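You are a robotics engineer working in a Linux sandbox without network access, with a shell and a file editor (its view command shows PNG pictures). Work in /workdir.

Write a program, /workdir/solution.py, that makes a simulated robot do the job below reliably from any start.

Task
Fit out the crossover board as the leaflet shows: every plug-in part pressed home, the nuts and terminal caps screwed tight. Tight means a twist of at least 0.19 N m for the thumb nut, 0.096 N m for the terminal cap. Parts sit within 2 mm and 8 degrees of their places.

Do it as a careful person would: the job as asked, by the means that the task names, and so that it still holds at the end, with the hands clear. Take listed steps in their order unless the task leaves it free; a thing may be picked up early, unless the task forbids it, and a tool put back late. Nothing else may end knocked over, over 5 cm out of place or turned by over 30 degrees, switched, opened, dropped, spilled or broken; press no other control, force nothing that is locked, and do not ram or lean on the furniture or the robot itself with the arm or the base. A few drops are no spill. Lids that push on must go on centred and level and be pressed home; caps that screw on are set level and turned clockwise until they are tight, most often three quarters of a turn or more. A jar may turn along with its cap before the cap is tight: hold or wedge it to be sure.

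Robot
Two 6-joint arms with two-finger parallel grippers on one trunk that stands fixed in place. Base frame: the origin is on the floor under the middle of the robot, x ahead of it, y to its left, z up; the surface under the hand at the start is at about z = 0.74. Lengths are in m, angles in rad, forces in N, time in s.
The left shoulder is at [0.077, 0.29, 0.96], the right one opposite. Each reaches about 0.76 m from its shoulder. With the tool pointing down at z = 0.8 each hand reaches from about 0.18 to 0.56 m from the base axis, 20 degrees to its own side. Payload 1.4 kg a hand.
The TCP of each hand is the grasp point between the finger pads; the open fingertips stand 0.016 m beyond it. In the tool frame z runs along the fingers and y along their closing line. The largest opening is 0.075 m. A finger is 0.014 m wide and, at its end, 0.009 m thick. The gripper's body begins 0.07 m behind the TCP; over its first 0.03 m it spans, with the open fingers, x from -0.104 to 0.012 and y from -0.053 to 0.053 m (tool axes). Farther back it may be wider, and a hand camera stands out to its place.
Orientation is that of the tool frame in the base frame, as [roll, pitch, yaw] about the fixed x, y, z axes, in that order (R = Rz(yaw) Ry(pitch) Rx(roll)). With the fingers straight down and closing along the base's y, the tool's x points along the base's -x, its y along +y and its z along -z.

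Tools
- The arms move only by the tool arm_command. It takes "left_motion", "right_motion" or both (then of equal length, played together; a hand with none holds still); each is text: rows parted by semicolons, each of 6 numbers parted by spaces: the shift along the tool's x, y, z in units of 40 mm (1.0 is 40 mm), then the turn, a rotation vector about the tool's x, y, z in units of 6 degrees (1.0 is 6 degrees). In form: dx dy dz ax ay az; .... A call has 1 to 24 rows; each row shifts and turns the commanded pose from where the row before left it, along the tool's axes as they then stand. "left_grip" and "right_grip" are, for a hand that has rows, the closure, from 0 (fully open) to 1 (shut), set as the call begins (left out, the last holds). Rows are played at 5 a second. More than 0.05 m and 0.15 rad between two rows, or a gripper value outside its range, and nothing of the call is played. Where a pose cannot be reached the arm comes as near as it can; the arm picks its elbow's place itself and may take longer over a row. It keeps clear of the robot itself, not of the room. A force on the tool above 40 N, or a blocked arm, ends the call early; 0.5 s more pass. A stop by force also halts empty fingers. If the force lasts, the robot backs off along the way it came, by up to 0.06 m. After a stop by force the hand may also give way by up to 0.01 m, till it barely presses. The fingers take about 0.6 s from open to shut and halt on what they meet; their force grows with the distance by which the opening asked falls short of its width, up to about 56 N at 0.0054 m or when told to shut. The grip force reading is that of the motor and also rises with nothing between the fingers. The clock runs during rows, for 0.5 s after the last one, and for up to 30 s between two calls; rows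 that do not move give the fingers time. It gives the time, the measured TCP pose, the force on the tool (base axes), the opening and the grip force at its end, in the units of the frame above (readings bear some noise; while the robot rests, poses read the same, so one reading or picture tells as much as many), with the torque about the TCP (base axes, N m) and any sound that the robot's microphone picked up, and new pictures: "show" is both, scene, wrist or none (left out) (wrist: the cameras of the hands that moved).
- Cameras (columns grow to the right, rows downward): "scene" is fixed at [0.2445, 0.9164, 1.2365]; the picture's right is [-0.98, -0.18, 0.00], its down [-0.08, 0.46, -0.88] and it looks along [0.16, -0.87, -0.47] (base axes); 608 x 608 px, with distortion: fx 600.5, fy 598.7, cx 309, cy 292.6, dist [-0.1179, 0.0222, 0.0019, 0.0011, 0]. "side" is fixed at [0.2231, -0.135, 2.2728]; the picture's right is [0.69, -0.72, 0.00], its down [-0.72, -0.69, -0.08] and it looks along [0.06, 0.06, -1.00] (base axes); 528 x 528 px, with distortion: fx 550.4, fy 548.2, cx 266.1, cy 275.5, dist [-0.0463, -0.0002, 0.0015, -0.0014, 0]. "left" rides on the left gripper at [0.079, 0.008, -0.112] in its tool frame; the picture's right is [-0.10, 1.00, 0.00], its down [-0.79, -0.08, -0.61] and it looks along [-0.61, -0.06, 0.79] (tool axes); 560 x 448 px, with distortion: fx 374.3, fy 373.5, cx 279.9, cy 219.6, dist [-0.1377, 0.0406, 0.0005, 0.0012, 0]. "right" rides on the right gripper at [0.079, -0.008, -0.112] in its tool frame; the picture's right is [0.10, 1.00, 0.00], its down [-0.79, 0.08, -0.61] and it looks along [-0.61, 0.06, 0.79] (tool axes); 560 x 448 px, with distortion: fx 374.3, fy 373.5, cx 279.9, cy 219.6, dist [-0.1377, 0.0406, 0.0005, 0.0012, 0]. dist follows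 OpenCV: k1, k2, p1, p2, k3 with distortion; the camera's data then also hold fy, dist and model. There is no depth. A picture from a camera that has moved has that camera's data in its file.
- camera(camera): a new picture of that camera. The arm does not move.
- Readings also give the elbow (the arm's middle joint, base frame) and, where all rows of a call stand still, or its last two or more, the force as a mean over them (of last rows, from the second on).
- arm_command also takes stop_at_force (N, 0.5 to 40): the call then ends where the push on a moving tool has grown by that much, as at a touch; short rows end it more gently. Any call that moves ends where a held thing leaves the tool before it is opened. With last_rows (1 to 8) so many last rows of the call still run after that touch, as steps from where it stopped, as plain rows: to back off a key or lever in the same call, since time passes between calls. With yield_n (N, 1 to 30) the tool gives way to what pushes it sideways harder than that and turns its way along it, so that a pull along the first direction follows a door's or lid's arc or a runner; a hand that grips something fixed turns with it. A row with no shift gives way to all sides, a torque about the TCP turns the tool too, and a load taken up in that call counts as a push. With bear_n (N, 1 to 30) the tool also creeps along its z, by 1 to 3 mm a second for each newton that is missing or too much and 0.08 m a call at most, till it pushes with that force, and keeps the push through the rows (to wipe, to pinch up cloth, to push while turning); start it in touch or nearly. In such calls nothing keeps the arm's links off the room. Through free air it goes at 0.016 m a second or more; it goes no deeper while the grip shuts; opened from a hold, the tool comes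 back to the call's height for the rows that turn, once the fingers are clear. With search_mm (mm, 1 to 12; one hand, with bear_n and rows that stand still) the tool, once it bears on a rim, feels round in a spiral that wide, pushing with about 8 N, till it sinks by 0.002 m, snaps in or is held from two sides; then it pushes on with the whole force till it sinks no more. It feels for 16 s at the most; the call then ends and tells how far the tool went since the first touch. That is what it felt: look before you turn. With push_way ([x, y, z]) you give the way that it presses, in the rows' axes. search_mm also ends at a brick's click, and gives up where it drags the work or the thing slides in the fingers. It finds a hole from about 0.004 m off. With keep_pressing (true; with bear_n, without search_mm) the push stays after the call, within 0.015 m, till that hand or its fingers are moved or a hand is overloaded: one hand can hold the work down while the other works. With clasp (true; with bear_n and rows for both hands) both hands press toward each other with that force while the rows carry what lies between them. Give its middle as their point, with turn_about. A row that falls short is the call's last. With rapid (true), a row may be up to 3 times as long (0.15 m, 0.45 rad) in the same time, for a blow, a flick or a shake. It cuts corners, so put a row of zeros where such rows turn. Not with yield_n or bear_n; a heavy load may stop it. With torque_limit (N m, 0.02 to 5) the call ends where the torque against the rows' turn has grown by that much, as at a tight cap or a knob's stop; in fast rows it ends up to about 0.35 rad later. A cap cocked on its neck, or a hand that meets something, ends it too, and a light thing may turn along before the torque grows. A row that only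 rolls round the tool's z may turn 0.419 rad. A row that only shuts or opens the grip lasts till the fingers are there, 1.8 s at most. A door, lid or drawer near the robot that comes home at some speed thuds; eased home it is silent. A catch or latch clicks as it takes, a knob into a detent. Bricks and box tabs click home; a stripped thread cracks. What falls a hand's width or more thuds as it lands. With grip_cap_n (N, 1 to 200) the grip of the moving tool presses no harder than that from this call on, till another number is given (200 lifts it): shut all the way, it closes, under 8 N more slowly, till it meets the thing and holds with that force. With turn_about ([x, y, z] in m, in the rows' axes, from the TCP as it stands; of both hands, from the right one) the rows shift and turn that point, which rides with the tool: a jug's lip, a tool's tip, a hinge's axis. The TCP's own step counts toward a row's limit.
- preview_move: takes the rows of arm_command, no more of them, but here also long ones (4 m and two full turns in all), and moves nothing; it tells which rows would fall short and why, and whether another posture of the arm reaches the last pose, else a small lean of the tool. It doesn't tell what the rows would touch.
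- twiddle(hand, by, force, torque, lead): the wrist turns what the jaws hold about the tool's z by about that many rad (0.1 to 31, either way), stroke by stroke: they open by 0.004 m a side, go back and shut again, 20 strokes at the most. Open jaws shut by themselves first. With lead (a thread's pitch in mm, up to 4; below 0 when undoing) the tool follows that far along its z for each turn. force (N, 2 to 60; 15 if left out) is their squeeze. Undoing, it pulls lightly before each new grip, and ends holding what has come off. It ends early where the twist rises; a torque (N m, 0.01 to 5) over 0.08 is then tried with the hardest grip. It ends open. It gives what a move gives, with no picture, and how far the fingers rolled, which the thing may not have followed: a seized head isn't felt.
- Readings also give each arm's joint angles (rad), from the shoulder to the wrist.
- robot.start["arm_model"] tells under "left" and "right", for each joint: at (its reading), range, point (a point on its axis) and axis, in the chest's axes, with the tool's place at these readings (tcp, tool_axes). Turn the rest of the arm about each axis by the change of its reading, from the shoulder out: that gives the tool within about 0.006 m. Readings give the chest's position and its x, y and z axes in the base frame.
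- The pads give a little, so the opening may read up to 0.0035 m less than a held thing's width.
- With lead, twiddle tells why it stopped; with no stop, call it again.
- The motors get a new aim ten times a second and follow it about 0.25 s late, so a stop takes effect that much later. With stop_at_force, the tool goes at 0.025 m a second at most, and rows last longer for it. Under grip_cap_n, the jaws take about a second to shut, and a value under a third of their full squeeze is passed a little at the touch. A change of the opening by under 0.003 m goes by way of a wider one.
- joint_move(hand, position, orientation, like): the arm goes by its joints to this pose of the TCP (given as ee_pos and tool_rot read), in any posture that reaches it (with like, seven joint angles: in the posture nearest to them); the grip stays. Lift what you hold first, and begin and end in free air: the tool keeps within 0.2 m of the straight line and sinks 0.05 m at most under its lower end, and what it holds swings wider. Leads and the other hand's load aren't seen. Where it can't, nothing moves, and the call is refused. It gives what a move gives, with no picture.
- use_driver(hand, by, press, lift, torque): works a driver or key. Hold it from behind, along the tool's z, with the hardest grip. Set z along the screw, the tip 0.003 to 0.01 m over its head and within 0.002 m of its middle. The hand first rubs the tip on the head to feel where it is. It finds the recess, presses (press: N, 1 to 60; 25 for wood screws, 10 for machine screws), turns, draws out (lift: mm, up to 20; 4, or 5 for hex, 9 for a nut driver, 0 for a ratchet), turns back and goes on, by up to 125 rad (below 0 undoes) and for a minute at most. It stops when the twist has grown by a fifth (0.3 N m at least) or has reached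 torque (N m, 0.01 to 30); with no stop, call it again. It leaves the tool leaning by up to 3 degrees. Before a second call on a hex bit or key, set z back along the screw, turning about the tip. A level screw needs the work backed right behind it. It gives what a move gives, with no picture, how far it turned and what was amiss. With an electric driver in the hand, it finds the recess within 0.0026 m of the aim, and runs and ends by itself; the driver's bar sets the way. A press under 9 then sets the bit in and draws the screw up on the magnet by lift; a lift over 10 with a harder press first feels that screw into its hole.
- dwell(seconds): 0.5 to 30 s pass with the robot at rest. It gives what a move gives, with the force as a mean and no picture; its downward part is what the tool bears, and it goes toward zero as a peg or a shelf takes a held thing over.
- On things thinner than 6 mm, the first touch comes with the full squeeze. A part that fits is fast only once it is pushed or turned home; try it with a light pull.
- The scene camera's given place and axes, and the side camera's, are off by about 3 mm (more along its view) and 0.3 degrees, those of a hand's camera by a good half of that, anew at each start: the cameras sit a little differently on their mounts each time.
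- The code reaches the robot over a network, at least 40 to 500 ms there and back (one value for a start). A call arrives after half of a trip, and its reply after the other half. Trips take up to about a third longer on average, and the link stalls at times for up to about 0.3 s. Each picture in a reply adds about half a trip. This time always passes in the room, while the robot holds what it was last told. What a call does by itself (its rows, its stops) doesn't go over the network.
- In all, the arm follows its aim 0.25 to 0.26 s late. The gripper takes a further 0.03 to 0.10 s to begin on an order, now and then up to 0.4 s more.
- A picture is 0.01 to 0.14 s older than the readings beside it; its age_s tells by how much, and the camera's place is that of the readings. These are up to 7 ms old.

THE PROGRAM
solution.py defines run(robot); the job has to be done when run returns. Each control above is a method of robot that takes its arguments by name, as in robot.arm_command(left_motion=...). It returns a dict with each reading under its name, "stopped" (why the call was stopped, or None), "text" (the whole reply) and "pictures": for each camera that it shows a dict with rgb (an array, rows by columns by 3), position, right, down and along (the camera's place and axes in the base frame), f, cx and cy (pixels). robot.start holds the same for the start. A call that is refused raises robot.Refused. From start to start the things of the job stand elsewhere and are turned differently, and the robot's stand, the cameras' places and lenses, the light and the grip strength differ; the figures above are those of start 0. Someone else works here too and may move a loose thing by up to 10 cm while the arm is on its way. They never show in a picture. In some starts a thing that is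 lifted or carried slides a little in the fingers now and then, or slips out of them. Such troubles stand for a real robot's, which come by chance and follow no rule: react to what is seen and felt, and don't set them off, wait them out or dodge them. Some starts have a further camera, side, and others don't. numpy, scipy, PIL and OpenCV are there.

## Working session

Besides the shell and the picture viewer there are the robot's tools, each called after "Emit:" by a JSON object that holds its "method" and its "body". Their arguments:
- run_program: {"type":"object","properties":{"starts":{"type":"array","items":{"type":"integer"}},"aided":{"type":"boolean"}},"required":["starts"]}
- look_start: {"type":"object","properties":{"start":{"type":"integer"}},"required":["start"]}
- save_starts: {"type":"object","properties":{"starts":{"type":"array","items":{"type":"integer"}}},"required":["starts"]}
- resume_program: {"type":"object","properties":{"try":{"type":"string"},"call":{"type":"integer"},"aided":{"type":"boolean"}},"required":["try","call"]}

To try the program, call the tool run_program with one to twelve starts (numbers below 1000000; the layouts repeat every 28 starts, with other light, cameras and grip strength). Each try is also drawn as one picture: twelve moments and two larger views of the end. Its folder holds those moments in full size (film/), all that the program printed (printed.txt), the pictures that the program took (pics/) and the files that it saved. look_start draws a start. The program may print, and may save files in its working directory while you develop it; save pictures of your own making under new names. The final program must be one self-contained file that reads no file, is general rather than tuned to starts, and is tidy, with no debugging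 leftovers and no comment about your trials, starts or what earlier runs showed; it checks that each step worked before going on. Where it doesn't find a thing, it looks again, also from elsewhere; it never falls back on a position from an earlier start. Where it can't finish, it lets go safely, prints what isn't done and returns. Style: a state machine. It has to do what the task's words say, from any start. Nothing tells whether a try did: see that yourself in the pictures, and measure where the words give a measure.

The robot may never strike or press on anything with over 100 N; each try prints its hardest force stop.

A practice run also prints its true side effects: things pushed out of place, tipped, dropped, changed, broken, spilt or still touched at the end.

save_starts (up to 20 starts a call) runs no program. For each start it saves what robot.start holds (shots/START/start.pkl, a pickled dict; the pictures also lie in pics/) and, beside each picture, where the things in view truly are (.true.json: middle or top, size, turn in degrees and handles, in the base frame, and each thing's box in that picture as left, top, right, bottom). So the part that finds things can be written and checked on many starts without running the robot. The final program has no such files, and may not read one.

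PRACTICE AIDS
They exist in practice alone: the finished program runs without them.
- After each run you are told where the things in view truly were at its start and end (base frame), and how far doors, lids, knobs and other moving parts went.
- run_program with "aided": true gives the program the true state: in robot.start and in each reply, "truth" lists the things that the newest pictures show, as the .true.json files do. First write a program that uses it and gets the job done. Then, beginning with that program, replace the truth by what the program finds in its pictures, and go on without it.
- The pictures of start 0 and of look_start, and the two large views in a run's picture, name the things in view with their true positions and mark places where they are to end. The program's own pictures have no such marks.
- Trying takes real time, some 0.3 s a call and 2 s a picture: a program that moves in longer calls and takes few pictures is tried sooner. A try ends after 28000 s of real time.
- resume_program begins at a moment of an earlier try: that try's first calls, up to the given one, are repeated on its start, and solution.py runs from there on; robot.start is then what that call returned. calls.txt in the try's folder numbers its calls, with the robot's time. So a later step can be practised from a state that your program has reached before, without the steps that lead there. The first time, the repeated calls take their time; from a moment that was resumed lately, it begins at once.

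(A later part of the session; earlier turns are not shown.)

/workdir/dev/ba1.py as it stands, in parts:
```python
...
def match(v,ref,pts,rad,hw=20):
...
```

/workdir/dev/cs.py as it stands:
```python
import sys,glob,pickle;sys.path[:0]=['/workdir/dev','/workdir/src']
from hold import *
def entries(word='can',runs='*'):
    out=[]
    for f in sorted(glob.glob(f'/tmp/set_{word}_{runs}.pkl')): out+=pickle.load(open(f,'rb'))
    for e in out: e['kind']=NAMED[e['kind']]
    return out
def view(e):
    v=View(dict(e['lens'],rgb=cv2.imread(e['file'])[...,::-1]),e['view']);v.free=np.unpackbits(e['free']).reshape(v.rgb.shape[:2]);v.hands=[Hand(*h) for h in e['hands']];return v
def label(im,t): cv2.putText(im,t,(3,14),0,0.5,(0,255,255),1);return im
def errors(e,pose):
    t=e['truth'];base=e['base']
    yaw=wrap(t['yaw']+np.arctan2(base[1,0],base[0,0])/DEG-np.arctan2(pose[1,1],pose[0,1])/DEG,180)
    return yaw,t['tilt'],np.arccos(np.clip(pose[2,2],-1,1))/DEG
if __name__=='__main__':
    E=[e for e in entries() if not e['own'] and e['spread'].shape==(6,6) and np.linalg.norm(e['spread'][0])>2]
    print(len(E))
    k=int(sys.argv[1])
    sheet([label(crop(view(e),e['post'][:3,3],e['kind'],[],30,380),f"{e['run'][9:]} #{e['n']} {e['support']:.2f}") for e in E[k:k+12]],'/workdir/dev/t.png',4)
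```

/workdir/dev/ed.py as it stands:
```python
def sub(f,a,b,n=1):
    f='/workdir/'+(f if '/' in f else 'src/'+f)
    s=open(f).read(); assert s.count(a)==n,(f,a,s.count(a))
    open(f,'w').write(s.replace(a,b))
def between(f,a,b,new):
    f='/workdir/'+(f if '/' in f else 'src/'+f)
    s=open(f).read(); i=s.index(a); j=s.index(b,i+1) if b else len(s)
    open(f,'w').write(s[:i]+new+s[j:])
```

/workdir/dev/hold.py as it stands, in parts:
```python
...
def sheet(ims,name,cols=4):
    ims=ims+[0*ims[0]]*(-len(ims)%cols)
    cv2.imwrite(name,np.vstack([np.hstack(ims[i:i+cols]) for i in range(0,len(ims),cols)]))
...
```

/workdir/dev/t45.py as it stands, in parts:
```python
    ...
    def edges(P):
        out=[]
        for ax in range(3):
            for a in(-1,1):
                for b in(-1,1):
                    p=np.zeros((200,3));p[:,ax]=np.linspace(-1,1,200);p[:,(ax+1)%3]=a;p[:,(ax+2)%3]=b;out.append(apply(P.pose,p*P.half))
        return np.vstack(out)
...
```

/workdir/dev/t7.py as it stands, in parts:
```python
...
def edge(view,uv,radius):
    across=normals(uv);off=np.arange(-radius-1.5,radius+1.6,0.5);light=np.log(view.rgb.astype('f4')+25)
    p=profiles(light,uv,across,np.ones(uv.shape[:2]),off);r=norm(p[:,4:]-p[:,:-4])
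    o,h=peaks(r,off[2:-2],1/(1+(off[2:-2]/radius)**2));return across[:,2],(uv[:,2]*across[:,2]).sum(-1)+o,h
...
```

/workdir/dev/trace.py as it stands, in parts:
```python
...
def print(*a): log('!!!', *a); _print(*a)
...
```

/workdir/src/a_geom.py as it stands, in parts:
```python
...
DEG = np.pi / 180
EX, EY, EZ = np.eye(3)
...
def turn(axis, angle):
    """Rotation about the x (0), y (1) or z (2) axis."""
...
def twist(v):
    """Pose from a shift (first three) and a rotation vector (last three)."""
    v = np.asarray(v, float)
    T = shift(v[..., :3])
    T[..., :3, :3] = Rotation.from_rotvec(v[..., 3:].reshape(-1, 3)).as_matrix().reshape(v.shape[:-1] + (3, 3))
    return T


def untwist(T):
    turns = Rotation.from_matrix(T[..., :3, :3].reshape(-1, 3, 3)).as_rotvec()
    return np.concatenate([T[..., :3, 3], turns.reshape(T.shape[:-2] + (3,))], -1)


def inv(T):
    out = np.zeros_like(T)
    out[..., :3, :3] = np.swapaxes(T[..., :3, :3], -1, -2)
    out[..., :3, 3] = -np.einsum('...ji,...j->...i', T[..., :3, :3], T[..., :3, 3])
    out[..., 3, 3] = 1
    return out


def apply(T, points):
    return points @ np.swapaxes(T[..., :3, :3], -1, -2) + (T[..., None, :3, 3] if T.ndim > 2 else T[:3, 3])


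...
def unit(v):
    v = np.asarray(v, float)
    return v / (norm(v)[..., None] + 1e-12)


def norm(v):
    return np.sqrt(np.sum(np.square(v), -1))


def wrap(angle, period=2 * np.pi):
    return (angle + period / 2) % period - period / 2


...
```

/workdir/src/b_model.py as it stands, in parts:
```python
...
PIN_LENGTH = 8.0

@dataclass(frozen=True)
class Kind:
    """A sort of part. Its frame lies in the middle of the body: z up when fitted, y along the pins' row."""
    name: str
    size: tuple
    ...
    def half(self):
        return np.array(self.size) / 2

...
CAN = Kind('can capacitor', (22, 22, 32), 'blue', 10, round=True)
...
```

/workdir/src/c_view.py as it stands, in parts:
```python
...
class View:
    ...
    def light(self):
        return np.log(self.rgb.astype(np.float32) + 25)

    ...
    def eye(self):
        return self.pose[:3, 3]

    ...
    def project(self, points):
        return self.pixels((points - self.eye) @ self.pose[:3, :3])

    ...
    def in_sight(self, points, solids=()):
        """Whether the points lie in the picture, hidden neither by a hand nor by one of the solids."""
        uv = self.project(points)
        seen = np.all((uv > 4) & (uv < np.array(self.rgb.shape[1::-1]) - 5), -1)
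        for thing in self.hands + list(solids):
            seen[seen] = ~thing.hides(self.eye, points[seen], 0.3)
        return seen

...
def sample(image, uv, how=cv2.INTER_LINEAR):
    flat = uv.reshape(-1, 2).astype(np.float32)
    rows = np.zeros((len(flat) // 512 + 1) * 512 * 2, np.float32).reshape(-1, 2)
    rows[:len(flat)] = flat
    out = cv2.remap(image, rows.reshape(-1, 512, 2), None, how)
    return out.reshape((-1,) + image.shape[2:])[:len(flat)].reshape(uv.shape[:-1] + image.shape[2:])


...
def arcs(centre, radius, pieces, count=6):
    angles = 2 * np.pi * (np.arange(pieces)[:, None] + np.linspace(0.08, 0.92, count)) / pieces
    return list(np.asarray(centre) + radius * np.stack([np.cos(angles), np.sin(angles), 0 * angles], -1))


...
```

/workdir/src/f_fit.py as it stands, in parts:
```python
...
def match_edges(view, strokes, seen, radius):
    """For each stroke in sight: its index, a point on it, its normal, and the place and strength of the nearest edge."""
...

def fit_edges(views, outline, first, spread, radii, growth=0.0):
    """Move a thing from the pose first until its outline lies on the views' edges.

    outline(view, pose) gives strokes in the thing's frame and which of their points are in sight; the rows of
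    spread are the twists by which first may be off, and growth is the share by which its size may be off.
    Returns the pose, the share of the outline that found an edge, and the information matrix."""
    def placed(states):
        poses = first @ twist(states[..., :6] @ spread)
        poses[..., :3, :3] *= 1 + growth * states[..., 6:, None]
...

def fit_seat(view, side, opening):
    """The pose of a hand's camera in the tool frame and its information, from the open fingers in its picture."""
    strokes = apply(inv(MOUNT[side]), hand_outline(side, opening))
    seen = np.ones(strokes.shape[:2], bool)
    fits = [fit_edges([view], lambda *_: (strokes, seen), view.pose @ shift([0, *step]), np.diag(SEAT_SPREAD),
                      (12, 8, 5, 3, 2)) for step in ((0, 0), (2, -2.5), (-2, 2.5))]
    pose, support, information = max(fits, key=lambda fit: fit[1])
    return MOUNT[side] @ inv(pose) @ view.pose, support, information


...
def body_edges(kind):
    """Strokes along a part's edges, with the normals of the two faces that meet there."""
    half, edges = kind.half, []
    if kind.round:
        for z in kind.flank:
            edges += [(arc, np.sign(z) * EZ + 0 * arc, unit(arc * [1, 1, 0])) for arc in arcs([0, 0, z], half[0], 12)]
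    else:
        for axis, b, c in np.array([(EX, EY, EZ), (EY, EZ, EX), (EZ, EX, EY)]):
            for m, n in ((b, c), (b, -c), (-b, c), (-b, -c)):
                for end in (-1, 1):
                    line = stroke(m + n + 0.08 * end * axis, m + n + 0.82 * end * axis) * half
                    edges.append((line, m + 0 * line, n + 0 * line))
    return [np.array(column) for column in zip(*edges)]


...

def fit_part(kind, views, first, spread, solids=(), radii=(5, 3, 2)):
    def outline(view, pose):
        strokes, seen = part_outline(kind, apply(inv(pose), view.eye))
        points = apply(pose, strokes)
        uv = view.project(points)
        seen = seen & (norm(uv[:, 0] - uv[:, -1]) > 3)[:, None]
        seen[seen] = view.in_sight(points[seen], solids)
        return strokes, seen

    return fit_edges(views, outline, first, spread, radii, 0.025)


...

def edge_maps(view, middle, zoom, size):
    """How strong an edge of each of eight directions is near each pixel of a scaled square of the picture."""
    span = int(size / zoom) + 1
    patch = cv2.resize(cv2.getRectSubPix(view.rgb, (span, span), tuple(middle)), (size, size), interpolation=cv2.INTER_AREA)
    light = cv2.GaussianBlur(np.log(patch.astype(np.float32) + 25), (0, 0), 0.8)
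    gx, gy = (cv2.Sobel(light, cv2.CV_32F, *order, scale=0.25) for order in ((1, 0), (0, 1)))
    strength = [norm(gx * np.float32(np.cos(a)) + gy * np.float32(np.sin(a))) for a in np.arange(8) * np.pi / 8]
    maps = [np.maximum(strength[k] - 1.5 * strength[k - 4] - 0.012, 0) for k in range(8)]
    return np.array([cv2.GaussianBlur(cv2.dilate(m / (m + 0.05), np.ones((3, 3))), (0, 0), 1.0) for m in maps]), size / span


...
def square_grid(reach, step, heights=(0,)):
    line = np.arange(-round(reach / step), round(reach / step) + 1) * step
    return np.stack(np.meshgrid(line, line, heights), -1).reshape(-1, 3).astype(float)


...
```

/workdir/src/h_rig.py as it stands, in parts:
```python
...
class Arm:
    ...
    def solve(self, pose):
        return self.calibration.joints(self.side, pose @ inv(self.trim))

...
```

View /workdir/dev/t.png

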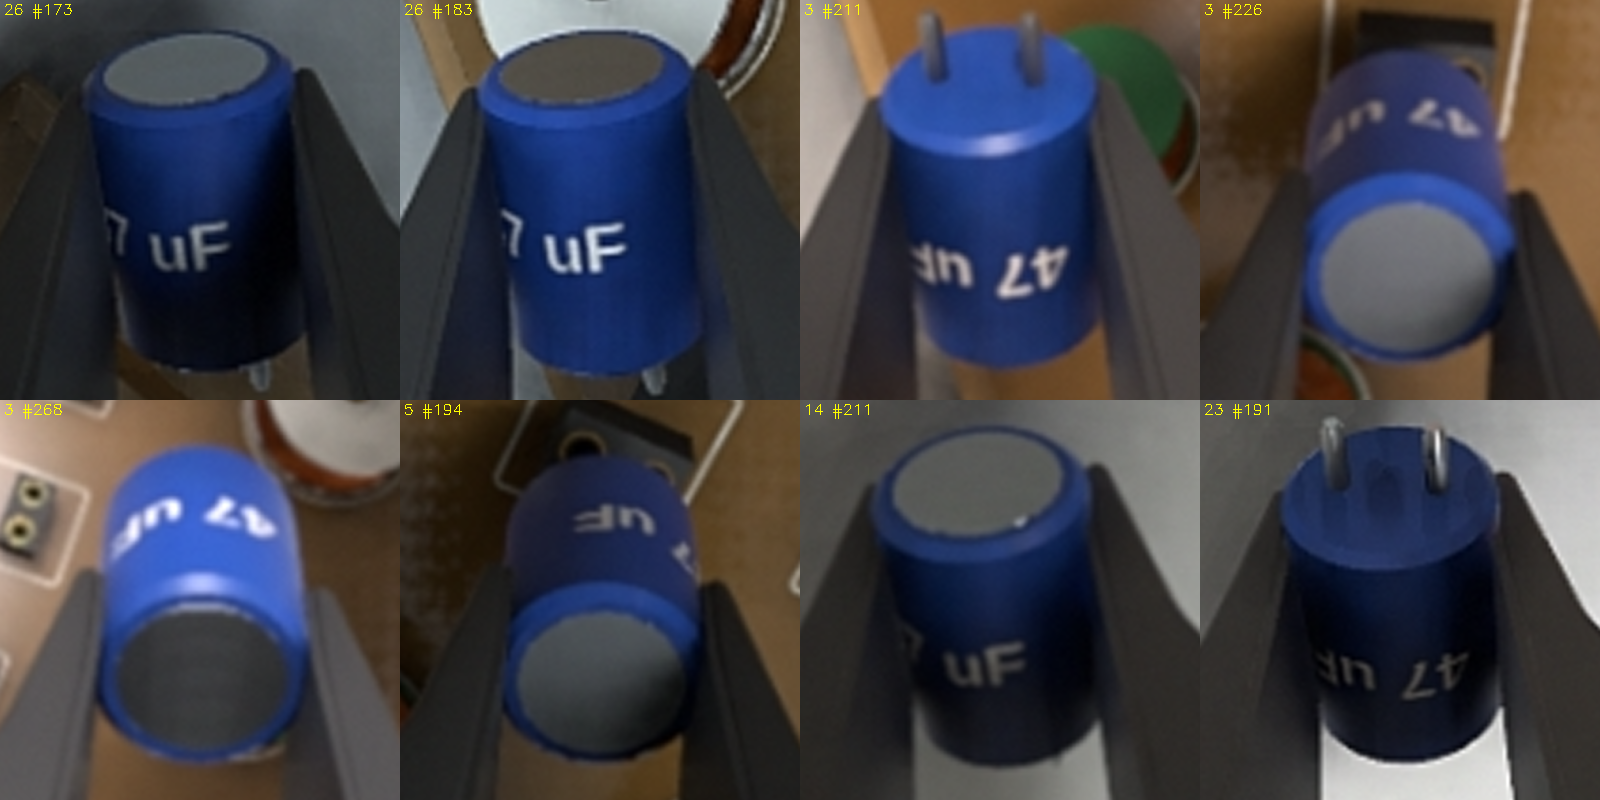

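```bash
cd /workdir; cp -r src /tmp/src_027; cat > /tmp/e.py <<'E'
import sys;sys.path.insert(0,'/workdir/dev')
from ed import *
sub('f_fit.py','''    if kind.round:
        for z in kind.flank:
''','''    if kind is CAN:
        for radius, z, *slopes in CAN_RINGS:
            edges += [(arc, *(np.cos(slope * DEG) * unit(arc * [1, 1, 0]) + np.sin(slope * DEG) * EZ for slope in slopes))
                      for arc in arcs([0, 0, z], radius, 12)]
    elif kind.round:
        for z in kind.flank:
''')
sub('b_model.py','''

@dataclass(frozen=True)
class Place:''','''
# The can's bottom, its shoulders and its lid: radius, height, and the slopes of the normals on both sides of the edge.
CAN_RINGS = [(9.6, -16, -90, -45), (11, -14.6, -45, 0), (11, 14.6, 0, 45), (8.5, 16.1, 90, 90)]


@dataclass(frozen=True)
class Place:''')
E
python /tmp/e.py; cat > dev/t65.py <<'E'
from cs import *
import f_fit,b_model
E=[e for e in entries() if e['truth']]
def axis_error(e,pose):
    y,t,b=errors(e,pose);return b-t
rows=[];ims=[]
for e in E:
    v=view(e);k=e['kind']
    prior=e['prior'];sp=e['spread']
    fits=[]
    for flip in (0,np.pi):
        for tilt in ((0,) if not e['own'] else (0,-12,12)):
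            p0=e['tool']@turn(1,tilt*DEG)@inv(e['tool'])@prior
            F=turn(0,flip);S=sp@np.kron(np.eye(2),F[:3,:3])
            p,s,_=fit_part(k,[v],p0@F,S,(),(8,5,3,2));fits.append((s,flip,tilt,p@F))
    s,flip,tilt,p=max(fits,key=lambda f:f[0]-0.03*bool(f[2]))
    other=max(f[0] for f in fits if f[1]!=flip)
    print(e['run'][9:],e['n'],'own ' if e['own'] else 'othr',f"old {e['support']:.2f} {axis_error(e,e['post']):5.1f} | new {s:.2f} (flipped {other:.2f}) flip {int(flip>0)} start {tilt:3d} {axis_error(e,p):5.1f}  true {e['truth']['tilt']}",np.round(untwist(inv(e['tool'])@p@inv(inv(e['tool'])@e['post']))[3:]/DEG,0))
    rows.append((e['own'],axis_error(e,e['post']),axis_error(e,p)))
rows=np.array(rows)
for o in (1,0): print(o,np.sqrt(np.mean(rows[rows[:,0]==o,1:]**2,0)))
E
cd dev; python t65.py
```

```text
14 211 own  old 0.63   5.8 | new 0.83 (flipped 0.71) flip 0 start   0  -0.3  true 89 [-0.  6. -1.]
14 212 othr old 0.76   1.2 | new 0.78 (flipped 0.64) flip 0 start   0   0.7  true 105 [-0.  3.  1.]
14 213 own  old 0.69  -0.7 | new 0.66 (flipped 0.62) flip 0 start  12  -0.1  true 105 [-1. -1.  0.]
14 214 othr old 0.69   0.3 | new 0.78 (flipped 0.66) flip 0 start   0   0.0  true 103 [-0.  3.  0.]
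14 215 own  old 0.70  -0.3 | new 0.86 (flipped 0.67) flip 0 start   0   0.1  true 103 [-0. -2. -0.]
14 219 own  old 0.79  -1.3 | new 0.73 (flipped 0.73) flip 0 start   0  -0.8  true 54 [-0. -2.  0.]
14 219 othr old 0.71  -3.3 | new 0.73 (flipped 0.49) flip 0 start   0  -1.6  true 54 [-1.  0.  2.]
14 230 own  old 0.73  -2.2 | new 0.71 (flipped 0.70) flip 1 start   0  -0.1  true 53 [-0.  2.  0.]
14 232 own  old 0.73  -1.8 | new 0.79 (flipped 0.64) flip 0 start   0   0.8  true 2 [ 0.  3. -0.]
2 198 own  old 0.71  -0.3 | new 0.60 (flipped 0.56) flip 1 start  12  -0.0  true 90 [ 1. 12.  3.]
2 199 own  old 0.64  -1.1 | new 0.63 (flipped 0.64) flip 1 start   0  -1.1  true 91 [0. 0. 0.]
2 214 own  old 0.68   4.9 | new 0.71 (flipped 0.58) flip 0 start   0  -0.1  true 91 [ 0.  5. -0.]
2 215 othr old 0.77   2.0 | new 0.69 (flipped 0.62) flip 0 start   0  -0.5  true 137 [0. 3. 1.]
2 216 own  old 0.69   2.3 | new 0.66 (flipped 0.61) flip 0 start   0  -0.4  true 137 [ 0.  5. -1.]
2 219 othr old 0.67  -0.9 | new 0.64 (flipped 0.57) flip 0 start   0   0.5  true 157 [-0. -0. -1.]
2 220 own  old 0.65  -2.1 | new 0.71 (flipped 0.65) flip 0 start   0  -0.3  true 157 [ 0.  5. -0.]
2 222 own  old 0.64   3.8 | new 0.72 (flipped 0.67) flip 0 start   0  -0.8  true 52 [-0.  5. -0.]
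2 222 othr old 0.71   2.5 | new 0.59 (flipped 0.43) flip 1 start   0   3.6  true 52 [-1. -2. -1.]
2 234 own  old 0.70  -1.9 | new 0.80 (flipped 0.62) flip 0 start   0   0.4  true 53 [-0. -6.  0.]
2 236 own  old 0.69  -3.1 | new 0.60 (flipped 0.58) flip 0 start   0  -1.0  true 5 [-0.  2.  0.]
23 191 own  old 0.75   2.0 | new 0.68 (flipped 0.58) flip 0 start   0  -0.3  true 90 [ 0. -2.  0.]
23 192 othr old 0.72  -1.8 | new 0.71 (flipped 0.65) flip 0 start   0   0.0  true 84 [-0.  2. -1.]
23 193 own  old 0.76   2.3 | new 0.77 (flipped 0.63) flip 0 start   0   1.0  true 84 [-0. -2. -0.]
23 195 othr old 0.78   1.2 | new 0.76 (flipped 0.64) flip 0 start   0  -1.9  true 143 [-0. -3. -1.]
23 196 own  old 0.80   2.3 | new 0.74 (flipped 0.53) flip 0 start   0  -0.1  true 143 [-0. -2. -0.]
23 197 othr old 0.70   1.7 | new 0.73 (flipped 0.63) flip 0 start   0   0.8  true 118 [ 0. -2.  0.]
23 198 own  old 0.76   1.3 | new 0.76 (flipped 0.54) flip 0 start   0   0.5  true 118 [-0. -2. -0.]
23 202 own  old 0.81   2.8 | new 0.78 (flipped 0.56) flip 0 start   0   0.5  true 50 [ 0. -3.  0.]
23 202 othr old 0.59   4.0 | new 0.61 (flipped 0.60) flip 1 start   0   3.2  true 50 [ 3.  0. -3.]
23 213 othr old 0.75   0.8 | new 0.81 (flipped 0.58) flip 0 start   0   0.1  true 54 [0. 1. 2.]
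23 214 own  old 0.80   2.5 | new 0.72 (flipped 0.60) flip 0 start   0   1.0  true 54 [-0. -2. -0.]
23 217 othr old 0.62   6.0 | new 0.72 (flipped 0.54) flip 0 start   0  -0.6  true 121 [  2. -15.   2.]
23 218 own  old 0.80   1.2 | new 0.79 (flipped 0.57) flip 0 start   0   0.4  true 121 [ 0. -2. -0.]
23 220 othr old 0.77  -2.1 | new 0.74 (flipped 0.55) flip 0 start   0  -0.6  true 147 [-0.  1. -2.]
23 221 own  old 0.78   2.5 | new 0.79 (flipped 0.57) flip 0 start   0   0.3  true 147 [-0. -2. -0.]
23 225 own  old 0.79   3.1 | new 0.78 (flipped 0.58) flip 0 start   0   1.1  true 50 [-0. -2. -0.]
23 225 othr old 0.66   0.7 | new 0.75 (flipped 0.60) flip 0 start   0   1.0  true 50 [ 0.  1. -1.]
23 238 othr old 0.68  -0.5 | new 0.72 (flipped 0.62) flip 0 start   0  -0.7  true 73 [-0. -1. -1.]
23 239 own  old 0.75   1.5 | new 0.83 (flipped 0.60) flip 0 start   0  -0.1  true 73 [ 0. -2.  0.]
23 240 othr old 0.77   1.6 | new 0.75 (flipped 0.57) flip 0 start   0  -1.0  true 109 [ 0. -3.  2.]
23 241 own  old 0.81   0.7 | new 0.80 (flipped 0.56) flip 0 start   0  -0.1  true 109 [-0. -2. -0.]
23 244 othr old 0.63  17.4 | new 0.61 (flipped 0.51) flip 1 start   0   2.8  true 144 [  2. -15.   2.]
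23 245 own  old 0.78   2.3 | new 0.78 (flipped 0.54) flip 0 start -12  -0.1  true 144 [-0. -2. -0.]
23 250 own  old 0.80   2.1 | new 0.62 (flipped 0.59) flip 0 start   0   5.4  true 53 [-0.  3. -0.]
23 250 othr old 0.68   1.5 | new 0.79 (flipped 0.68) flip 0 start   0  -0.2  true 53 [ 0. -2.  0.]
23 260 own  old 0.69   4.8 | new 0.68 (flipped 0.60) flip 0 start   0  -0.9  true 53 [-0. -6.  0.]
23 262 own  old 0.67   0.8 | new 0.80 (flipped 0.59) flip 0 start   0   0.1  true 5 [-1.  1. -1.]
23 305 othr old 0.79   1.3 | new 0.76 (flipped 0.58) flip 0 start   0  -0.2  true 45 [ 2. -2. -0.]
23 306 own  old 0.74  -1.2 | new 0.78 (flipped 0.68) flip 0 start   0   0.1  true 45 [-0. -4.  0.]
23 307 othr old 0.78   0.9 | new 0.79 (flipped 0.50) flip 0 start   0  -0.6  true 55 [ 1.  1. -7.]
23 308 own  old 0.66  -5.7 | new 0.80 (flipped 0.68) flip 0 start   0  -0.3  true 55 [-1. -5.  0.]
23 310 own  old 0.58  -2.3 | new 0.85 (flipped 0.53) flip 0 start   0   0.3  true 5 [ 0. -8. -0.]
26 173 own  old 0.65   4.9 | new 0.84 (flipped 0.67) flip 0 start   0  -0.1  true 90 [ 0.  5. -0.]
26 174 othr old 0.71   2.0 | new 0.64 (flipped 0.60) flip 1 start   0   4.6  true 126 [-0. -2.  1.]
26 175 own  old 0.69   4.9 | new 0.85 (flipped 0.75) flip 0 start   0   1.1  true 126 [ 0.  5. -0.]
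26 176 othr old 0.71  -1.5 | new 0.59 (flipped 0.53) flip 0 start   0  -3.6  true 139 [-0.  1.  2.]
26 177 own  old 0.68   3.9 | new 0.83 (flipped 0.66) flip 0 start   0   0.1  true 139 [ 0.  5. -0.]
26 179 othr old 0.78   0.0 | new 0.58 (flipped 0.54) flip 0 start   0   1.5  true 162 [-0. -3.  1.]
26 180 own  old 0.67   2.5 | new 0.77 (flipped 0.71) flip 0 start   0  -1.3  true 162 [ 0.  5. -0.]
26 183 own  old 0.68   4.8 | new 0.76 (flipped 0.70) flip 0 start   0   0.2  true 63 [ 0.  5. -0.]
26 183 othr old 0.71   3.6 | new 0.53 (flipped 0.46) flip 1 start   0   4.1  true 63 [0. 1. 3.]
26 192 own  old 0.64  -1.8 | new 0.65 (flipped 0.64) flip 1 start   0   2.0  true 64 [ -1. -13.  -3.]
26 195 own  old 0.64 -10.3 | new 0.72 (flipped 0.54) flip 1 start -12  -5.5  true 14 [ -2. -12.   0.]
26 201 othr old 0.62  14.3 | new 0.43 (flipped 0.33) flip 0 start   0  19.3  true 38 [-0.  5.  0.]
26 202 own  old 0.61  11.7 | new 0.64 (flipped 0.59) flip 1 start -12   3.9  true 38 [-1. -9.  0.]
26 203 othr old 0.48   1.6 | new 0.46 (flipped 0.35) flip 0 start   0  -0.0  true 56 [ 2. -0. -0.]
26 204 own  old 0.71   2.0 | new 0.66 (flipped 0.57) flip 1 start -12  -0.2  true 56 [ 1. -4.  2.]
26 205 othr old 0.70  -0.3 | new 0.81 (flipped 0.63) flip 0 start   0   0.1  true 59 [-1. -2.  0.]
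26 206 own  old 0.63   1.4 | new 0.60 (flipped 0.57) flip 1 start   0   2.2  true 59 [ 0.  3. -0.]
26 208 own  old 0.63  -6.3 | new 0.79 (flipped 0.74) flip 0 start   0  -1.5  true 7 [-0. -5.  0.]
3 202 own  old 0.68   2.7 | new 0.81 (flipped 0.65) flip 0 start   0   0.0  true 90 [-0. -3. -0.]
3 203 othr old 0.69   1.8 | new 0.73 (flipped 0.58) flip 0 start   0  -1.7  true 123 [ 0. -3.  2.]
3 204 own  old 0.77   2.1 | new 0.80 (flipped 0.61) flip 0 start   0  -0.1  true 123 [-0. -3. -0.]
3 206 othr old 0.69   1.8 | new 0.71 (flipped 0.45) flip 0 start   0  -1.5  true 133 [ 0. -3.  0.]
3 207 own  old 0.79   3.2 | new 0.63 (flipped 0.57) flip 0 start   0   6.9  true 133 [0. 4. 0.]
3 210 othr old 0.68   1.2 | new 0.65 (flipped 0.54) flip 0 start   0  -1.7  true 147 [ 0. -2.  2.]
3 211 own  old 0.76   2.8 | new 0.75 (flipped 0.59) flip 0 start   0   0.5  true 147 [-0. -3. -0.]
3 215 own  old 0.65   2.9 | new 0.74 (flipped 0.59) flip 0 start   0   0.2  true 50 [ 0. -3.  0.]
3 215 othr old 0.53   2.4 | new 0.57 (flipped 0.57) flip 1 start   0   2.7  true 50 [0. 0. 0.]
3 224 own  old 0.72   2.5 | new 0.70 (flipped 0.68) flip 0 start   0   0.9  true 50 [ 0. -2.  0.]
3 226 own  old 0.56   1.2 | new 0.85 (flipped 0.60) flip 0 start   0  -0.7  true 3 [ 0. -6. -0.]
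3 267 othr old 0.80   1.9 | new 0.71 (flipped 0.60) flip 0 start   0  -1.0  true 42 [-1. -3. -0.]
3 268 own  old 0.63   8.0 | new 0.74 (flipped 0.58) flip 1 start   0   5.2  true 42 [-0. -3.  0.]
3 269 othr old 0.78   1.6 | new 0.74 (flipped 0.57) flip 0 start   0  -0.6  true 45 [ 1. -2. -2.]
3 270 own  old 0.72   3.3 | new 0.66 (flipped 0.52) flip 1 start   0   2.8  true 45 [ 0. -1. -0.]
3 272 own  old 0.68  -5.5 | new 0.85 (flipped 0.58) flip 0 start   0  -0.7  true 6 [-0. -5.  0.]
5 174 own  old 0.76   3.3 | new 0.74 (flipped 0.59) flip 0 start   0   1.0  true 90 [-0. -2. -0.]
5 175 othr old 0.78   1.2 | new 0.79 (flipped 0.58) flip 0 start   0  -0.3  true 117 [0. 1. 2.]
5 176 own  old 0.78   1.2 | new 0.80 (flipped 0.50) flip 0 start   0   0.2  true 117 [-0. -3. -0.]
5 178 othr old 0.80   2.1 | new 0.78 (flipped 0.64) flip 0 start   0  -0.5  true 151 [-0. -3. -0.]
5 179 own  old 0.79   2.8 | new 0.75 (flipped 0.54) flip 0 start   0   0.4  true 151 [-0. -3. -0.]
5 183 own  old 0.80   1.8 | new 0.75 (flipped 0.58) flip 0 start   0  -0.7  true 38 [-0. -3. -0.]
5 183 othr old 0.68   1.2 | new 0.74 (flipped 0.56) flip 0 start   0   1.3  true 38 [ 0. -0.  1.]
5 192 own  old 0.84  -1.0 | new 0.79 (flipped 0.78) flip 0 start   0   1.0  true 37 [0. 2. 0.]
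5 194 own  old 0.83  -0.7 | new 0.89 (flipped 0.73) flip 0 start   0   0.8  true 1 [0. 2. 0.]
5 240 othr old 0.73   1.7 | new 0.78 (flipped 0.61) flip 0 start   0  -0.0  true 80 [ 0.  3. -0.]
5 241 own  old 0.85   0.9 | new 0.83 (flipped 0.74) flip 0 start   0   0.0  true 80 [0. 2. 0.]
5 242 othr old 0.70  -1.4 | new 0.73 (flipped 0.59) flip 0 start   0  -0.6  true 74 [-1.  2. -0.]
5 243 own  old 0.87  -0.2 | new 0.85 (flipped 0.73) flip 0 start   0  -0.7  true 74 [0. 2. 0.]
5 245 othr old 0.66   1.0 | new 0.69 (flipped 0.53) flip 0 start   0   0.2  true 79 [ 0.  1. -0.]
5 246 own  old 0.88   0.3 | new 0.82 (flipped 0.70) flip 0 start   0  -0.5  true 79 [-0.  2. -0.]
5 248 own  old 0.84  -1.6 | new 0.89 (flipped 0.69) flip 0 start   0   0.5  true 2 [0. 2. 0.]
5 289 othr old 0.82   0.2 | new 0.77 (flipped 0.57) flip 0 start   0  -1.5  true 58 [-1. -2. -0.]
5 290 own  old 0.75   2.6 | new 0.79 (flipped 0.71) flip 1 start   0  -0.4  true 58 [-0. -3. -0.]
5 291 othr old 0.76   1.2 | new 0.78 (flipped 0.59) flip 0 start   0   0.0  true 50 [1. 0. 0.]
5 292 own  old 0.79  -0.8 | new 0.85 (flipped 0.72) flip 0 start   0   0.2  true 50 [ 0. -3. -0.]
5 294 own  old 0.69   2.0 | new 0.85 (flipped 0.58) flip 0 start   0  -1.0  true 3 [-0. -7.  0.]
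1 [3.5 1.7]
0 [4.  3.5]
```

```bash
cd /workdir; cat > /tmp/e.py <<'E'
import sys;sys.path.insert(0,'/workdir/dev')
from ed import *
between('f_fit.py','def fit_edges(','def fit_seat','''def fit_edges(views, outline, first, spread, radii, growth=0.0, start=np.zeros(6)):
    """Move a thing from the pose first until its outline lies on the views' edges.

    outline(view, pose) gives strokes in the thing's frame and which of their points are in sight; the rows of
    spread are the twists by which first may be off, start tells how much of each to begin with, and growth is the
    share by which the size may be off. Returns the pose, the share of the outline that found an edge, and the
    information matrix."""
    def placed(states):
        poses = first @ twist(states[..., :6] @ spread)
        poses[..., :3, :3] *= 1 + growth * states[..., 6:, None]
        return poses

    steps = np.vstack([np.zeros(7), 1e-3 * np.eye(7)])
    state, support, matrix = np.append(start, 0), 0.0, np.eye(7)
    for radius in radii:
        matches = []
        for view in views:
            strokes, seen = outline(view, first @ twist(state[:6] @ spread))
            if np.any(seen.sum(1) >= 3):
                index, middle, across, target, strength = match_edges(view, apply(placed(state), strokes), seen, radius)
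                matches.append((view, strokes[index, middle], across, target, np.clip(strength / 0.05 - 0.3, 0, 1)))
        if not matches:
            return first, 0.0, np.linalg.inv(spread.T @ spread)
        trust = np.concatenate([match[-1] for match in matches])
        for width in np.geomspace(radius / 1.5, max(radius / 5, 0.6), 3):
            poses = placed(state + steps)
            error = np.hstack([(view.project(apply(poses, points)) * across).sum(-1) - target
                               for view, points, across, target, _ in matches])
            J = (error[1:] - error[0]).T / 1e-3
            weight = trust / (1 + (error[0] / width) ** 2) ** 2 / 0.6 ** 2
            matrix = J.T @ (J * weight[:, None]) + np.eye(7)
            change = -np.linalg.solve(matrix, J.T @ (weight * error[0]) + state)
            state = state + change
        support = np.sum(trust / (1 + ((error[0] + J @ change) / 0.9) ** 2)) / (len(trust) + 2)
    return first @ twist(state[:6] @ spread), support, np.linalg.inv(spread) @ matrix[:6, :6] @ np.linalg.inv(spread).T


''')
sub('f_fit.py','solids=(), radii=(5, 3, 2)):','solids=(), radii=(5, 3, 2), start=np.zeros(6)):')
sub('f_fit.py','''    return fit_edges(views, outline, first, spread, radii, 0.025)
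''','''    return fit_edges(views, outline, first, spread, radii, 0.025, start)


def refit(kind, view, pose, spread, solids=()):
    """Fit a part to one view, and its support; the poorer that is, the more often the fit begins anew from farther off."""
    def merit(fit):
        off = np.linalg.solve(spread.T, untwist(inv(pose) @ fit[0]))
        return fit[1] - 0.025 * min(norm(off), 5)

    best = fit_part(kind, [view], pose, spread, solids, (8, 5, 3, 2))
    for k, start in enumerate(np.random.default_rng(0).normal(0, 1, (24, 6))):
        if best[1] > 0.82 - 0.015 * k:
            break
        fit = fit_part(kind, [view], pose, spread, solids, (8, 5, 3, 2)[k % 2:], start * (0.6 + 0.1 * k))
        best = max(best, fit, key=merit)
    return best[:2]
''')
sub('f_fit.py','''def edge_maps(''','''def roll_evidence(view, poses):
    """For each of these poses of the can, which differ in their roll only, how well the view bears out that
    the blue bottom lies where the pose puts it, with two grey pins before it (mm2)."""
    step, (x, y, height) = 0.25, apply(inv(poses[0]), view.eye) + CAN.half[2] * EZ
    if -height < 0.3 * np.hypot(x, y):
        return np.zeros(len(poses))
    grid = square_grid(12, step, -CAN.half[2]).reshape(97, 97, 3)
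    points = apply(poses[0], grid)
    face = norm(grid[..., :2]) < 9.2
    face[face] = view.in_sight(points[face])
    blue = sample(view.light[..., 2] - view.light[..., 0], view.project(points)) * face
    around = cv2.morphologyEx(blue, cv2.MORPH_CLOSE, cv2.getStructuringElement(cv2.MORPH_ELLIPSE, (25, 25)))
    grey = (np.clip((around - blue) / np.maximum(around, 0.25), 0, 0.8) - 0.4) * face
    cover = np.zeros((161, 161), np.float32)
    for length in np.linspace(0.3, PIN_LENGTH - 1, 30):
        cv2.circle(cover, tuple(np.round(4 * (80 + np.array([x, y]) * length / height / step)).astype(int)), 17, 1, -1, shift=2)
    response = cv2.filter2D(grey.astype(np.float32), -1, cover * step ** 2, borderType=cv2.BORDER_CONSTANT)
    moves = square_grid(1.5, step)[:, None, :2]
    rows = CAN.pitch / 2 * (inv(poses[0]) @ poses)[:, :2, 1]
    scores = sum(sample(response, 48 + (moves + side * rows) / step) for side in (1, -1))
    return (scores - 0.5 * norm(moves) ** 2).max(0)


def edge_maps(''')
E
python /tmp/e.py; cat > dev/t66.py <<'E'
from cs import *
import time
E=[e for e in entries() if e['truth']]
def axis_error(e,pose):
    y,t,b=errors(e,pose);return b-t
rows=[];t0=time.time()
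for e in E:
    v=view(e);k=e['kind']
    prior=e['prior'];sp=e['spread']
    p,s=refit(k,v,prior,sp)
    variants=p@turn(2,np.arange(0,180,1)*DEG)
    ev=roll_evidence(v,variants);fl=roll_evidence(v,variants@turn(0,np.pi))
    best=variants[np.argmax(ev)]
    eye=apply(inv(p),v.eye);al=np.degrees(np.arccos(-unit(eye)[2]))
    rival=ev[np.abs(wrap(np.arange(180)-np.argmax(ev),180))>20].max()
    horiz=np.hypot(*best[:2,1])
    rows.append((e['own'],axis_error(e,e['post']),axis_error(e,p)))
    if ev.any() or abs(rows[-1][2])>2 or fl.max()>0: print(e['run'][9:],e['n'],'own ' if e['own'] else 'othr',f"{s:.2f} tilt {axis_error(e,p):5.1f} | alpha {al:.0f} ev {ev.max():.1f} rival {rival:.1f} flipped {fl.max():.1f} yaw err {errors(e,best)[0]:.1f} (was {errors(e,e['post'])[0]:.0f}) horiz {horiz:.2f} true tilt {e['truth']['tilt']}", 'roll in hand',np.round(np.degrees(np.arctan2(*( (inv(e['tool'])@best)[1,:2])))%180))
rows=np.array(rows)
for o in (1,0): print(o,np.sqrt(np.mean(rows[rows[:,0]==o,1:]**2,0)))
print((time.time()-t0)/len(E))
E
cd dev; python t66.py
```

```text
14 212 othr 0.78 tilt   0.7 | alpha 49 ev 9.0 rival 3.7 flipped 0.0 yaw err 2.1 (was 38) horiz 0.84 true tilt 105 roll in hand 150.0
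14 214 othr 0.79 tilt   0.0 | alpha 63 ev 0.9 rival -1.1 flipped 0.0 yaw err -1.4 (was -59) horiz 0.51 true tilt 103 roll in hand 146.0
2 215 othr 0.70 tilt  -0.5 | alpha 45 ev 3.0 rival 0.8 flipped 0.0 yaw err -1.8 (was -4) horiz 0.95 true tilt 137 roll in hand 77.0
2 219 othr 0.64 tilt   0.5 | alpha 52 ev -6.7 rival -7.5 flipped 0.0 yaw err -2.6 (was -7) horiz 0.99 true tilt 157 roll in hand 77.0
2 222 othr 0.68 tilt   2.6 | alpha 143 ev 0.0 rival 0.0 flipped -10.5 yaw err 3.8 (was 3) horiz 0.62 true tilt 52 roll in hand 76.0
23 191 own  0.70 tilt  -0.2 | alpha 46 ev 8.4 rival 5.4 flipped 0.0 yaw err 0.4 (was 1) horiz 1.00 true tilt 90 roll in hand 4.0
23 192 othr 0.72 tilt   0.1 | alpha 49 ev 7.3 rival 2.3 flipped 0.0 yaw err 0.4 (was 0) horiz 0.71 true tilt 84 roll in hand 9.0
23 193 own  0.77 tilt   1.0 | alpha 45 ev 9.0 rival 6.4 flipped 0.0 yaw err 1.2 (was 1) horiz 0.69 true tilt 84 roll in hand 7.0
23 195 othr 0.76 tilt  -1.9 | alpha 54 ev -3.4 rival -4.5 flipped 0.0 yaw err 6.2 (was 3) horiz 0.98 true tilt 143 roll in hand 16.0
23 196 own  0.76 tilt  -0.0 | alpha 45 ev 5.6 rival 3.7 flipped 0.0 yaw err -1.7 (was 3) horiz 1.00 true tilt 143 roll in hand 6.0
23 197 othr 0.75 tilt   0.7 | alpha 65 ev -1.2 rival -2.5 flipped 0.0 yaw err 1.7 (was 2) horiz 0.69 true tilt 118 roll in hand 11.0
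23 198 own  0.76 tilt   0.4 | alpha 45 ev 5.4 rival 3.3 flipped 0.0 yaw err -3.4 (was 3) horiz 0.64 true tilt 118 roll in hand 6.0
23 202 own  0.79 tilt   0.6 | alpha 45 ev 6.1 rival 3.8 flipped 0.0 yaw err 4.8 (was 16) horiz 0.95 true tilt 50 roll in hand 6.0
23 213 othr 0.81 tilt   0.1 | alpha 53 ev 11.4 rival 8.1 flipped 0.0 yaw err 0.5 (was 16) horiz 0.94 true tilt 54 roll in hand 11.0
23 214 own  0.72 tilt   1.0 | alpha 45 ev 4.9 rival 2.8 flipped 0.0 yaw err 4.1 (was 18) horiz 0.92 true tilt 54 roll in hand 6.0
23 217 othr 0.72 tilt  -0.6 | alpha 51 ev -0.3 rival -1.3 flipped 0.0 yaw err -3.5 (was -30) horiz 0.64 true tilt 121 roll in hand 6.0
23 218 own  0.80 tilt   0.4 | alpha 45 ev 5.7 rival 3.6 flipped 0.0 yaw err -3.8 (was -32) horiz 0.65 true tilt 121 roll in hand 6.0
23 220 othr 0.74 tilt  -0.6 | alpha 48 ev 1.0 rival -0.6 flipped 0.0 yaw err 7.7 (was -17) horiz 1.00 true tilt 147 roll in hand 18.0
23 221 own  0.79 tilt   0.3 | alpha 45 ev 3.7 rival 2.1 flipped 0.0 yaw err -2.3 (was -19) horiz 0.99 true tilt 147 roll in hand 6.0
23 225 own  0.78 tilt   1.1 | alpha 45 ev 3.4 rival 1.6 flipped 0.0 yaw err 2.8 (was 7) horiz 0.88 true tilt 50 roll in hand 9.0
23 238 othr 0.73 tilt  -0.4 | alpha 62 ev 10.2 rival 4.9 flipped 0.0 yaw err 1.4 (was 6) horiz 0.83 true tilt 73 roll in hand 10.0
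23 239 own  0.83 tilt  -0.1 | alpha 45 ev 9.6 rival 6.7 flipped 0.0 yaw err 3.7 (was 5) horiz 0.79 true tilt 73 roll in hand 6.0
23 240 othr 0.75 tilt  -1.1 | alpha 39 ev -0.5 rival -1.0 flipped 0.0 yaw err 0.7 (was -6) horiz 0.59 true tilt 109 roll in hand 9.0
23 241 own  0.80 tilt   0.0 | alpha 45 ev 6.8 rival 4.1 flipped 0.0 yaw err -4.7 (was -4) horiz 0.53 true tilt 109 roll in hand 4.0
23 245 own  0.74 tilt   0.1 | alpha 45 ev 5.0 rival 2.5 flipped 0.0 yaw err -5.6 (was -4) horiz 1.00 true tilt 144 roll in hand 2.0
23 250 own  0.78 tilt   0.2 | alpha 43 ev 5.6 rival 3.5 flipped 0.0 yaw err 5.5 (was 9) horiz 0.99 true tilt 53 roll in hand 5.0
23 305 othr 0.78 tilt  -0.4 | alpha 56 ev 12.3 rival 6.7 flipped 0.0 yaw err -10.3 (was 16) horiz 0.85 true tilt 45 roll in hand 23.0
23 307 othr 0.79 tilt  -0.6 | alpha 53 ev 8.0 rival 6.4 flipped 0.0 yaw err 0.4 (was 11) horiz 1.00 true tilt 55 roll in hand 13.0
26 174 othr 0.67 tilt   0.3 | alpha 53 ev 3.0 rival 2.2 flipped 0.0 yaw err 5.9 (was 2) horiz 0.99 true tilt 126 roll in hand 156.0
26 176 othr 0.75 tilt   0.2 | alpha 44 ev 3.0 rival 1.7 flipped 0.0 yaw err 0.0 (was 8) horiz 0.81 true tilt 139 roll in hand 147.0
26 179 othr 0.79 tilt   0.7 | alpha 56 ev -2.7 rival -3.6 flipped 0.0 yaw err -12.9 (was 6) horiz 0.96 true tilt 162 roll in hand 135.0
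26 183 othr 0.77 tilt   3.5 | alpha 156 ev 0.0 rival 0.0 flipped -8.1 yaw err -1.6 (was -3) horiz 0.99 true tilt 63 roll in hand 147.0
26 192 own  0.64 tilt   2.4 | alpha 150 ev 0.0 rival 0.0 flipped -7.7 yaw err -2.3 (was -11) horiz 0.98 true tilt 64 roll in hand 60.0
26 201 othr 0.62 tilt   4.9 | alpha 57 ev -1.8 rival -3.8 flipped 0.0 yaw err 7.5 (was 1) horiz 0.74 true tilt 38 roll in hand 52.0
26 202 own  0.57 tilt   6.5 | alpha 141 ev 0.0 rival 0.0 flipped -8.6 yaw err -0.5 (was -0) horiz 0.72 true tilt 38 roll in hand 58.0
26 203 othr 0.57 tilt  -1.6 | alpha 55 ev 8.8 rival 5.8 flipped 0.0 yaw err 31.7 (was -9) horiz 0.60 true tilt 56 roll in hand 32.0
26 204 own  0.61 tilt   4.4 | alpha 133 ev 0.0 rival 0.0 flipped -6.1 yaw err -13.9 (was -10) horiz 0.65 true tilt 56 roll in hand 58.0
26 205 othr 0.81 tilt   0.1 | alpha 48 ev 5.2 rival 2.9 flipped 0.0 yaw err -4.4 (was -4) horiz 0.78 true tilt 59 roll in hand 62.0
3 202 own  0.82 tilt   0.0 | alpha 51 ev 9.2 rival 6.5 flipped 0.0 yaw err -1.5 (was 1) horiz 0.99 true tilt 90 roll in hand 7.0
3 203 othr 0.72 tilt  -1.0 | alpha 51 ev 8.5 rival 3.4 flipped 0.0 yaw err 2.9 (was 14) horiz 0.99 true tilt 123 roll in hand 19.0
3 204 own  0.80 tilt  -0.1 | alpha 50 ev 6.2 rival 3.9 flipped 0.0 yaw err -3.7 (was 16) horiz 0.96 true tilt 123 roll in hand 7.0
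3 206 othr 0.72 tilt  -1.5 | alpha 48 ev -2.8 rival -3.4 flipped 0.0 yaw err -2.8 (was 22) horiz 0.98 true tilt 133 roll in hand 10.0
3 207 own  0.82 tilt   0.5 | alpha 50 ev 7.3 rival 4.5 flipped 0.0 yaw err -7.0 (was 23) horiz 1.00 true tilt 133 roll in hand 3.0
3 210 othr 0.68 tilt  -1.5 | alpha 38 ev 0.5 rival -1.3 flipped 0.0 yaw err 6.2 (was 22) horiz 1.00 true tilt 147 roll in hand 21.0
3 211 own  0.75 tilt   0.4 | alpha 50 ev 4.3 rival 2.5 flipped 0.0 yaw err -6.0 (was 23) horiz 0.99 true tilt 147 roll in hand 7.0
3 215 own  0.75 tilt   0.2 | alpha 51 ev 7.3 rival 4.8 flipped 0.0 yaw err 1.9 (was 7) horiz 0.96 true tilt 50 roll in hand 8.0
3 215 othr 0.75 tilt   2.2 | alpha 158 ev 0.0 rival 0.0 flipped -7.2 yaw err 7.0 (was 7) horiz 0.98 true tilt 50 roll in hand 180.0
3 267 othr 0.71 tilt  -1.0 | alpha 58 ev 3.2 rival 0.9 flipped 0.0 yaw err 2.5 (was 8) horiz 0.98 true tilt 42 roll in hand 8.0
3 268 own  0.73 tilt   2.3 | alpha 148 ev 0.0 rival 0.0 flipped -9.3 yaw err 8.4 (was 8) horiz 0.99 true tilt 42 roll in hand 0.0
3 269 othr 0.74 tilt  -0.6 | alpha 64 ev 8.7 rival 3.5 flipped 0.0 yaw err 2.4 (was 15) horiz 0.77 true tilt 45 roll in hand 9.0
5 174 own  0.75 tilt   0.9 | alpha 45 ev 3.6 rival 2.6 flipped 0.0 yaw err -1.8 (was -3) horiz 0.93 true tilt 90 roll in hand 159.0
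5 175 othr 0.79 tilt  -0.3 | alpha 51 ev 1.1 rival -0.1 flipped 0.0 yaw err -12.7 (was -12) horiz 0.45 true tilt 117 roll in hand 148.0
5 176 own  0.80 tilt   0.2 | alpha 44 ev 1.5 rival 0.4 flipped 0.0 yaw err 17.5 (was -12) horiz 0.48 true tilt 117 roll in hand 162.0
5 178 othr 0.78 tilt  -0.5 | alpha 56 ev -0.4 rival -0.6 flipped 0.0 yaw err -5.8 (was -6) horiz 0.93 true tilt 151 roll in hand 148.0
5 179 own  0.75 tilt   0.4 | alpha 44 ev 0.7 rival -0.2 flipped 0.0 yaw err 5.2 (was -6) horiz 0.95 true tilt 151 roll in hand 159.0
5 183 own  0.76 tilt  -0.7 | alpha 45 ev 1.7 rival 0.7 flipped 0.0 yaw err -10.5 (was -9) horiz 1.00 true tilt 38 roll in hand 161.0
5 240 othr 0.79 tilt  -0.1 | alpha 52 ev 1.7 rival -0.3 flipped 0.0 yaw err -1.6 (was -4) horiz 0.90 true tilt 80 roll in hand 157.0
5 242 othr 0.73 tilt  -0.6 | alpha 59 ev 1.2 rival -0.4 flipped 0.0 yaw err -27.5 (was -20) horiz 0.31 true tilt 74 roll in hand 163.0
5 245 othr 0.69 tilt   0.2 | alpha 57 ev 0.9 rival -2.4 flipped 0.0 yaw err 9.0 (was -37) horiz 0.19 true tilt 79 roll in hand 149.0
5 289 othr 0.77 tilt  -1.4 | alpha 48 ev 4.1 rival -0.0 flipped 0.0 yaw err -1.3 (was 0) horiz 1.00 true tilt 58 roll in hand 150.0
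5 290 own  0.71 tilt  -3.1 | alpha 153 ev 0.0 rival 0.0 flipped -7.3 yaw err 2.2 (was -1) horiz 0.99 true tilt 58 roll in hand 144.0
5 291 othr 0.79 tilt   0.0 | alpha 51 ev 6.1 rival 3.4 flipped 0.0 yaw err 0.9 (was 6) horiz 0.66 true tilt 50 roll in hand 147.0
1 [3.5 1.3]
0 [4.  1.3]
0.08401505969395147
```

```bash
cd /workdir; cat > dev/t67.py <<'E'
from cs import *
E=[e for e in entries() if e['truth']]
ims=[]
pick=[('14',212),('2',219),('23',192),('23',195),('23',220),('23',240),('23',305),('26',176),('3',210),('5',175),('5',179),('3',207)]
for r,n in pick:
    e=next(e for e in E if e['run'][9:]==r and e['n']==n)
    v=view(e);p,s=refit(CAN,v,e['prior'],e['spread'])
    grid=square_grid(15,0.125,-16).reshape(241,241,3);uv=v.project(apply(p,grid))
    rgb=sample(v.rgb,uv,cv2.INTER_CUBIC)[...,::-1].copy()
    b=sample(v.light[...,2]-v.light[...,0],uv,cv2.INTER_CUBIC);g=sample(v.light[...,0],uv,cv2.INTER_CUBIC)
    f=lambda x:np.dstack([np.clip(x*255,0,255).astype(np.uint8)]*3)
    ims+=[label(rgb,f'{r} {n}'),f(b/1.3),f((g-3.3)/2)]
sheet(ims,'/workdir/dev/t.png',6)
E
cd dev; python t67.py
```

```text
(no output)
```

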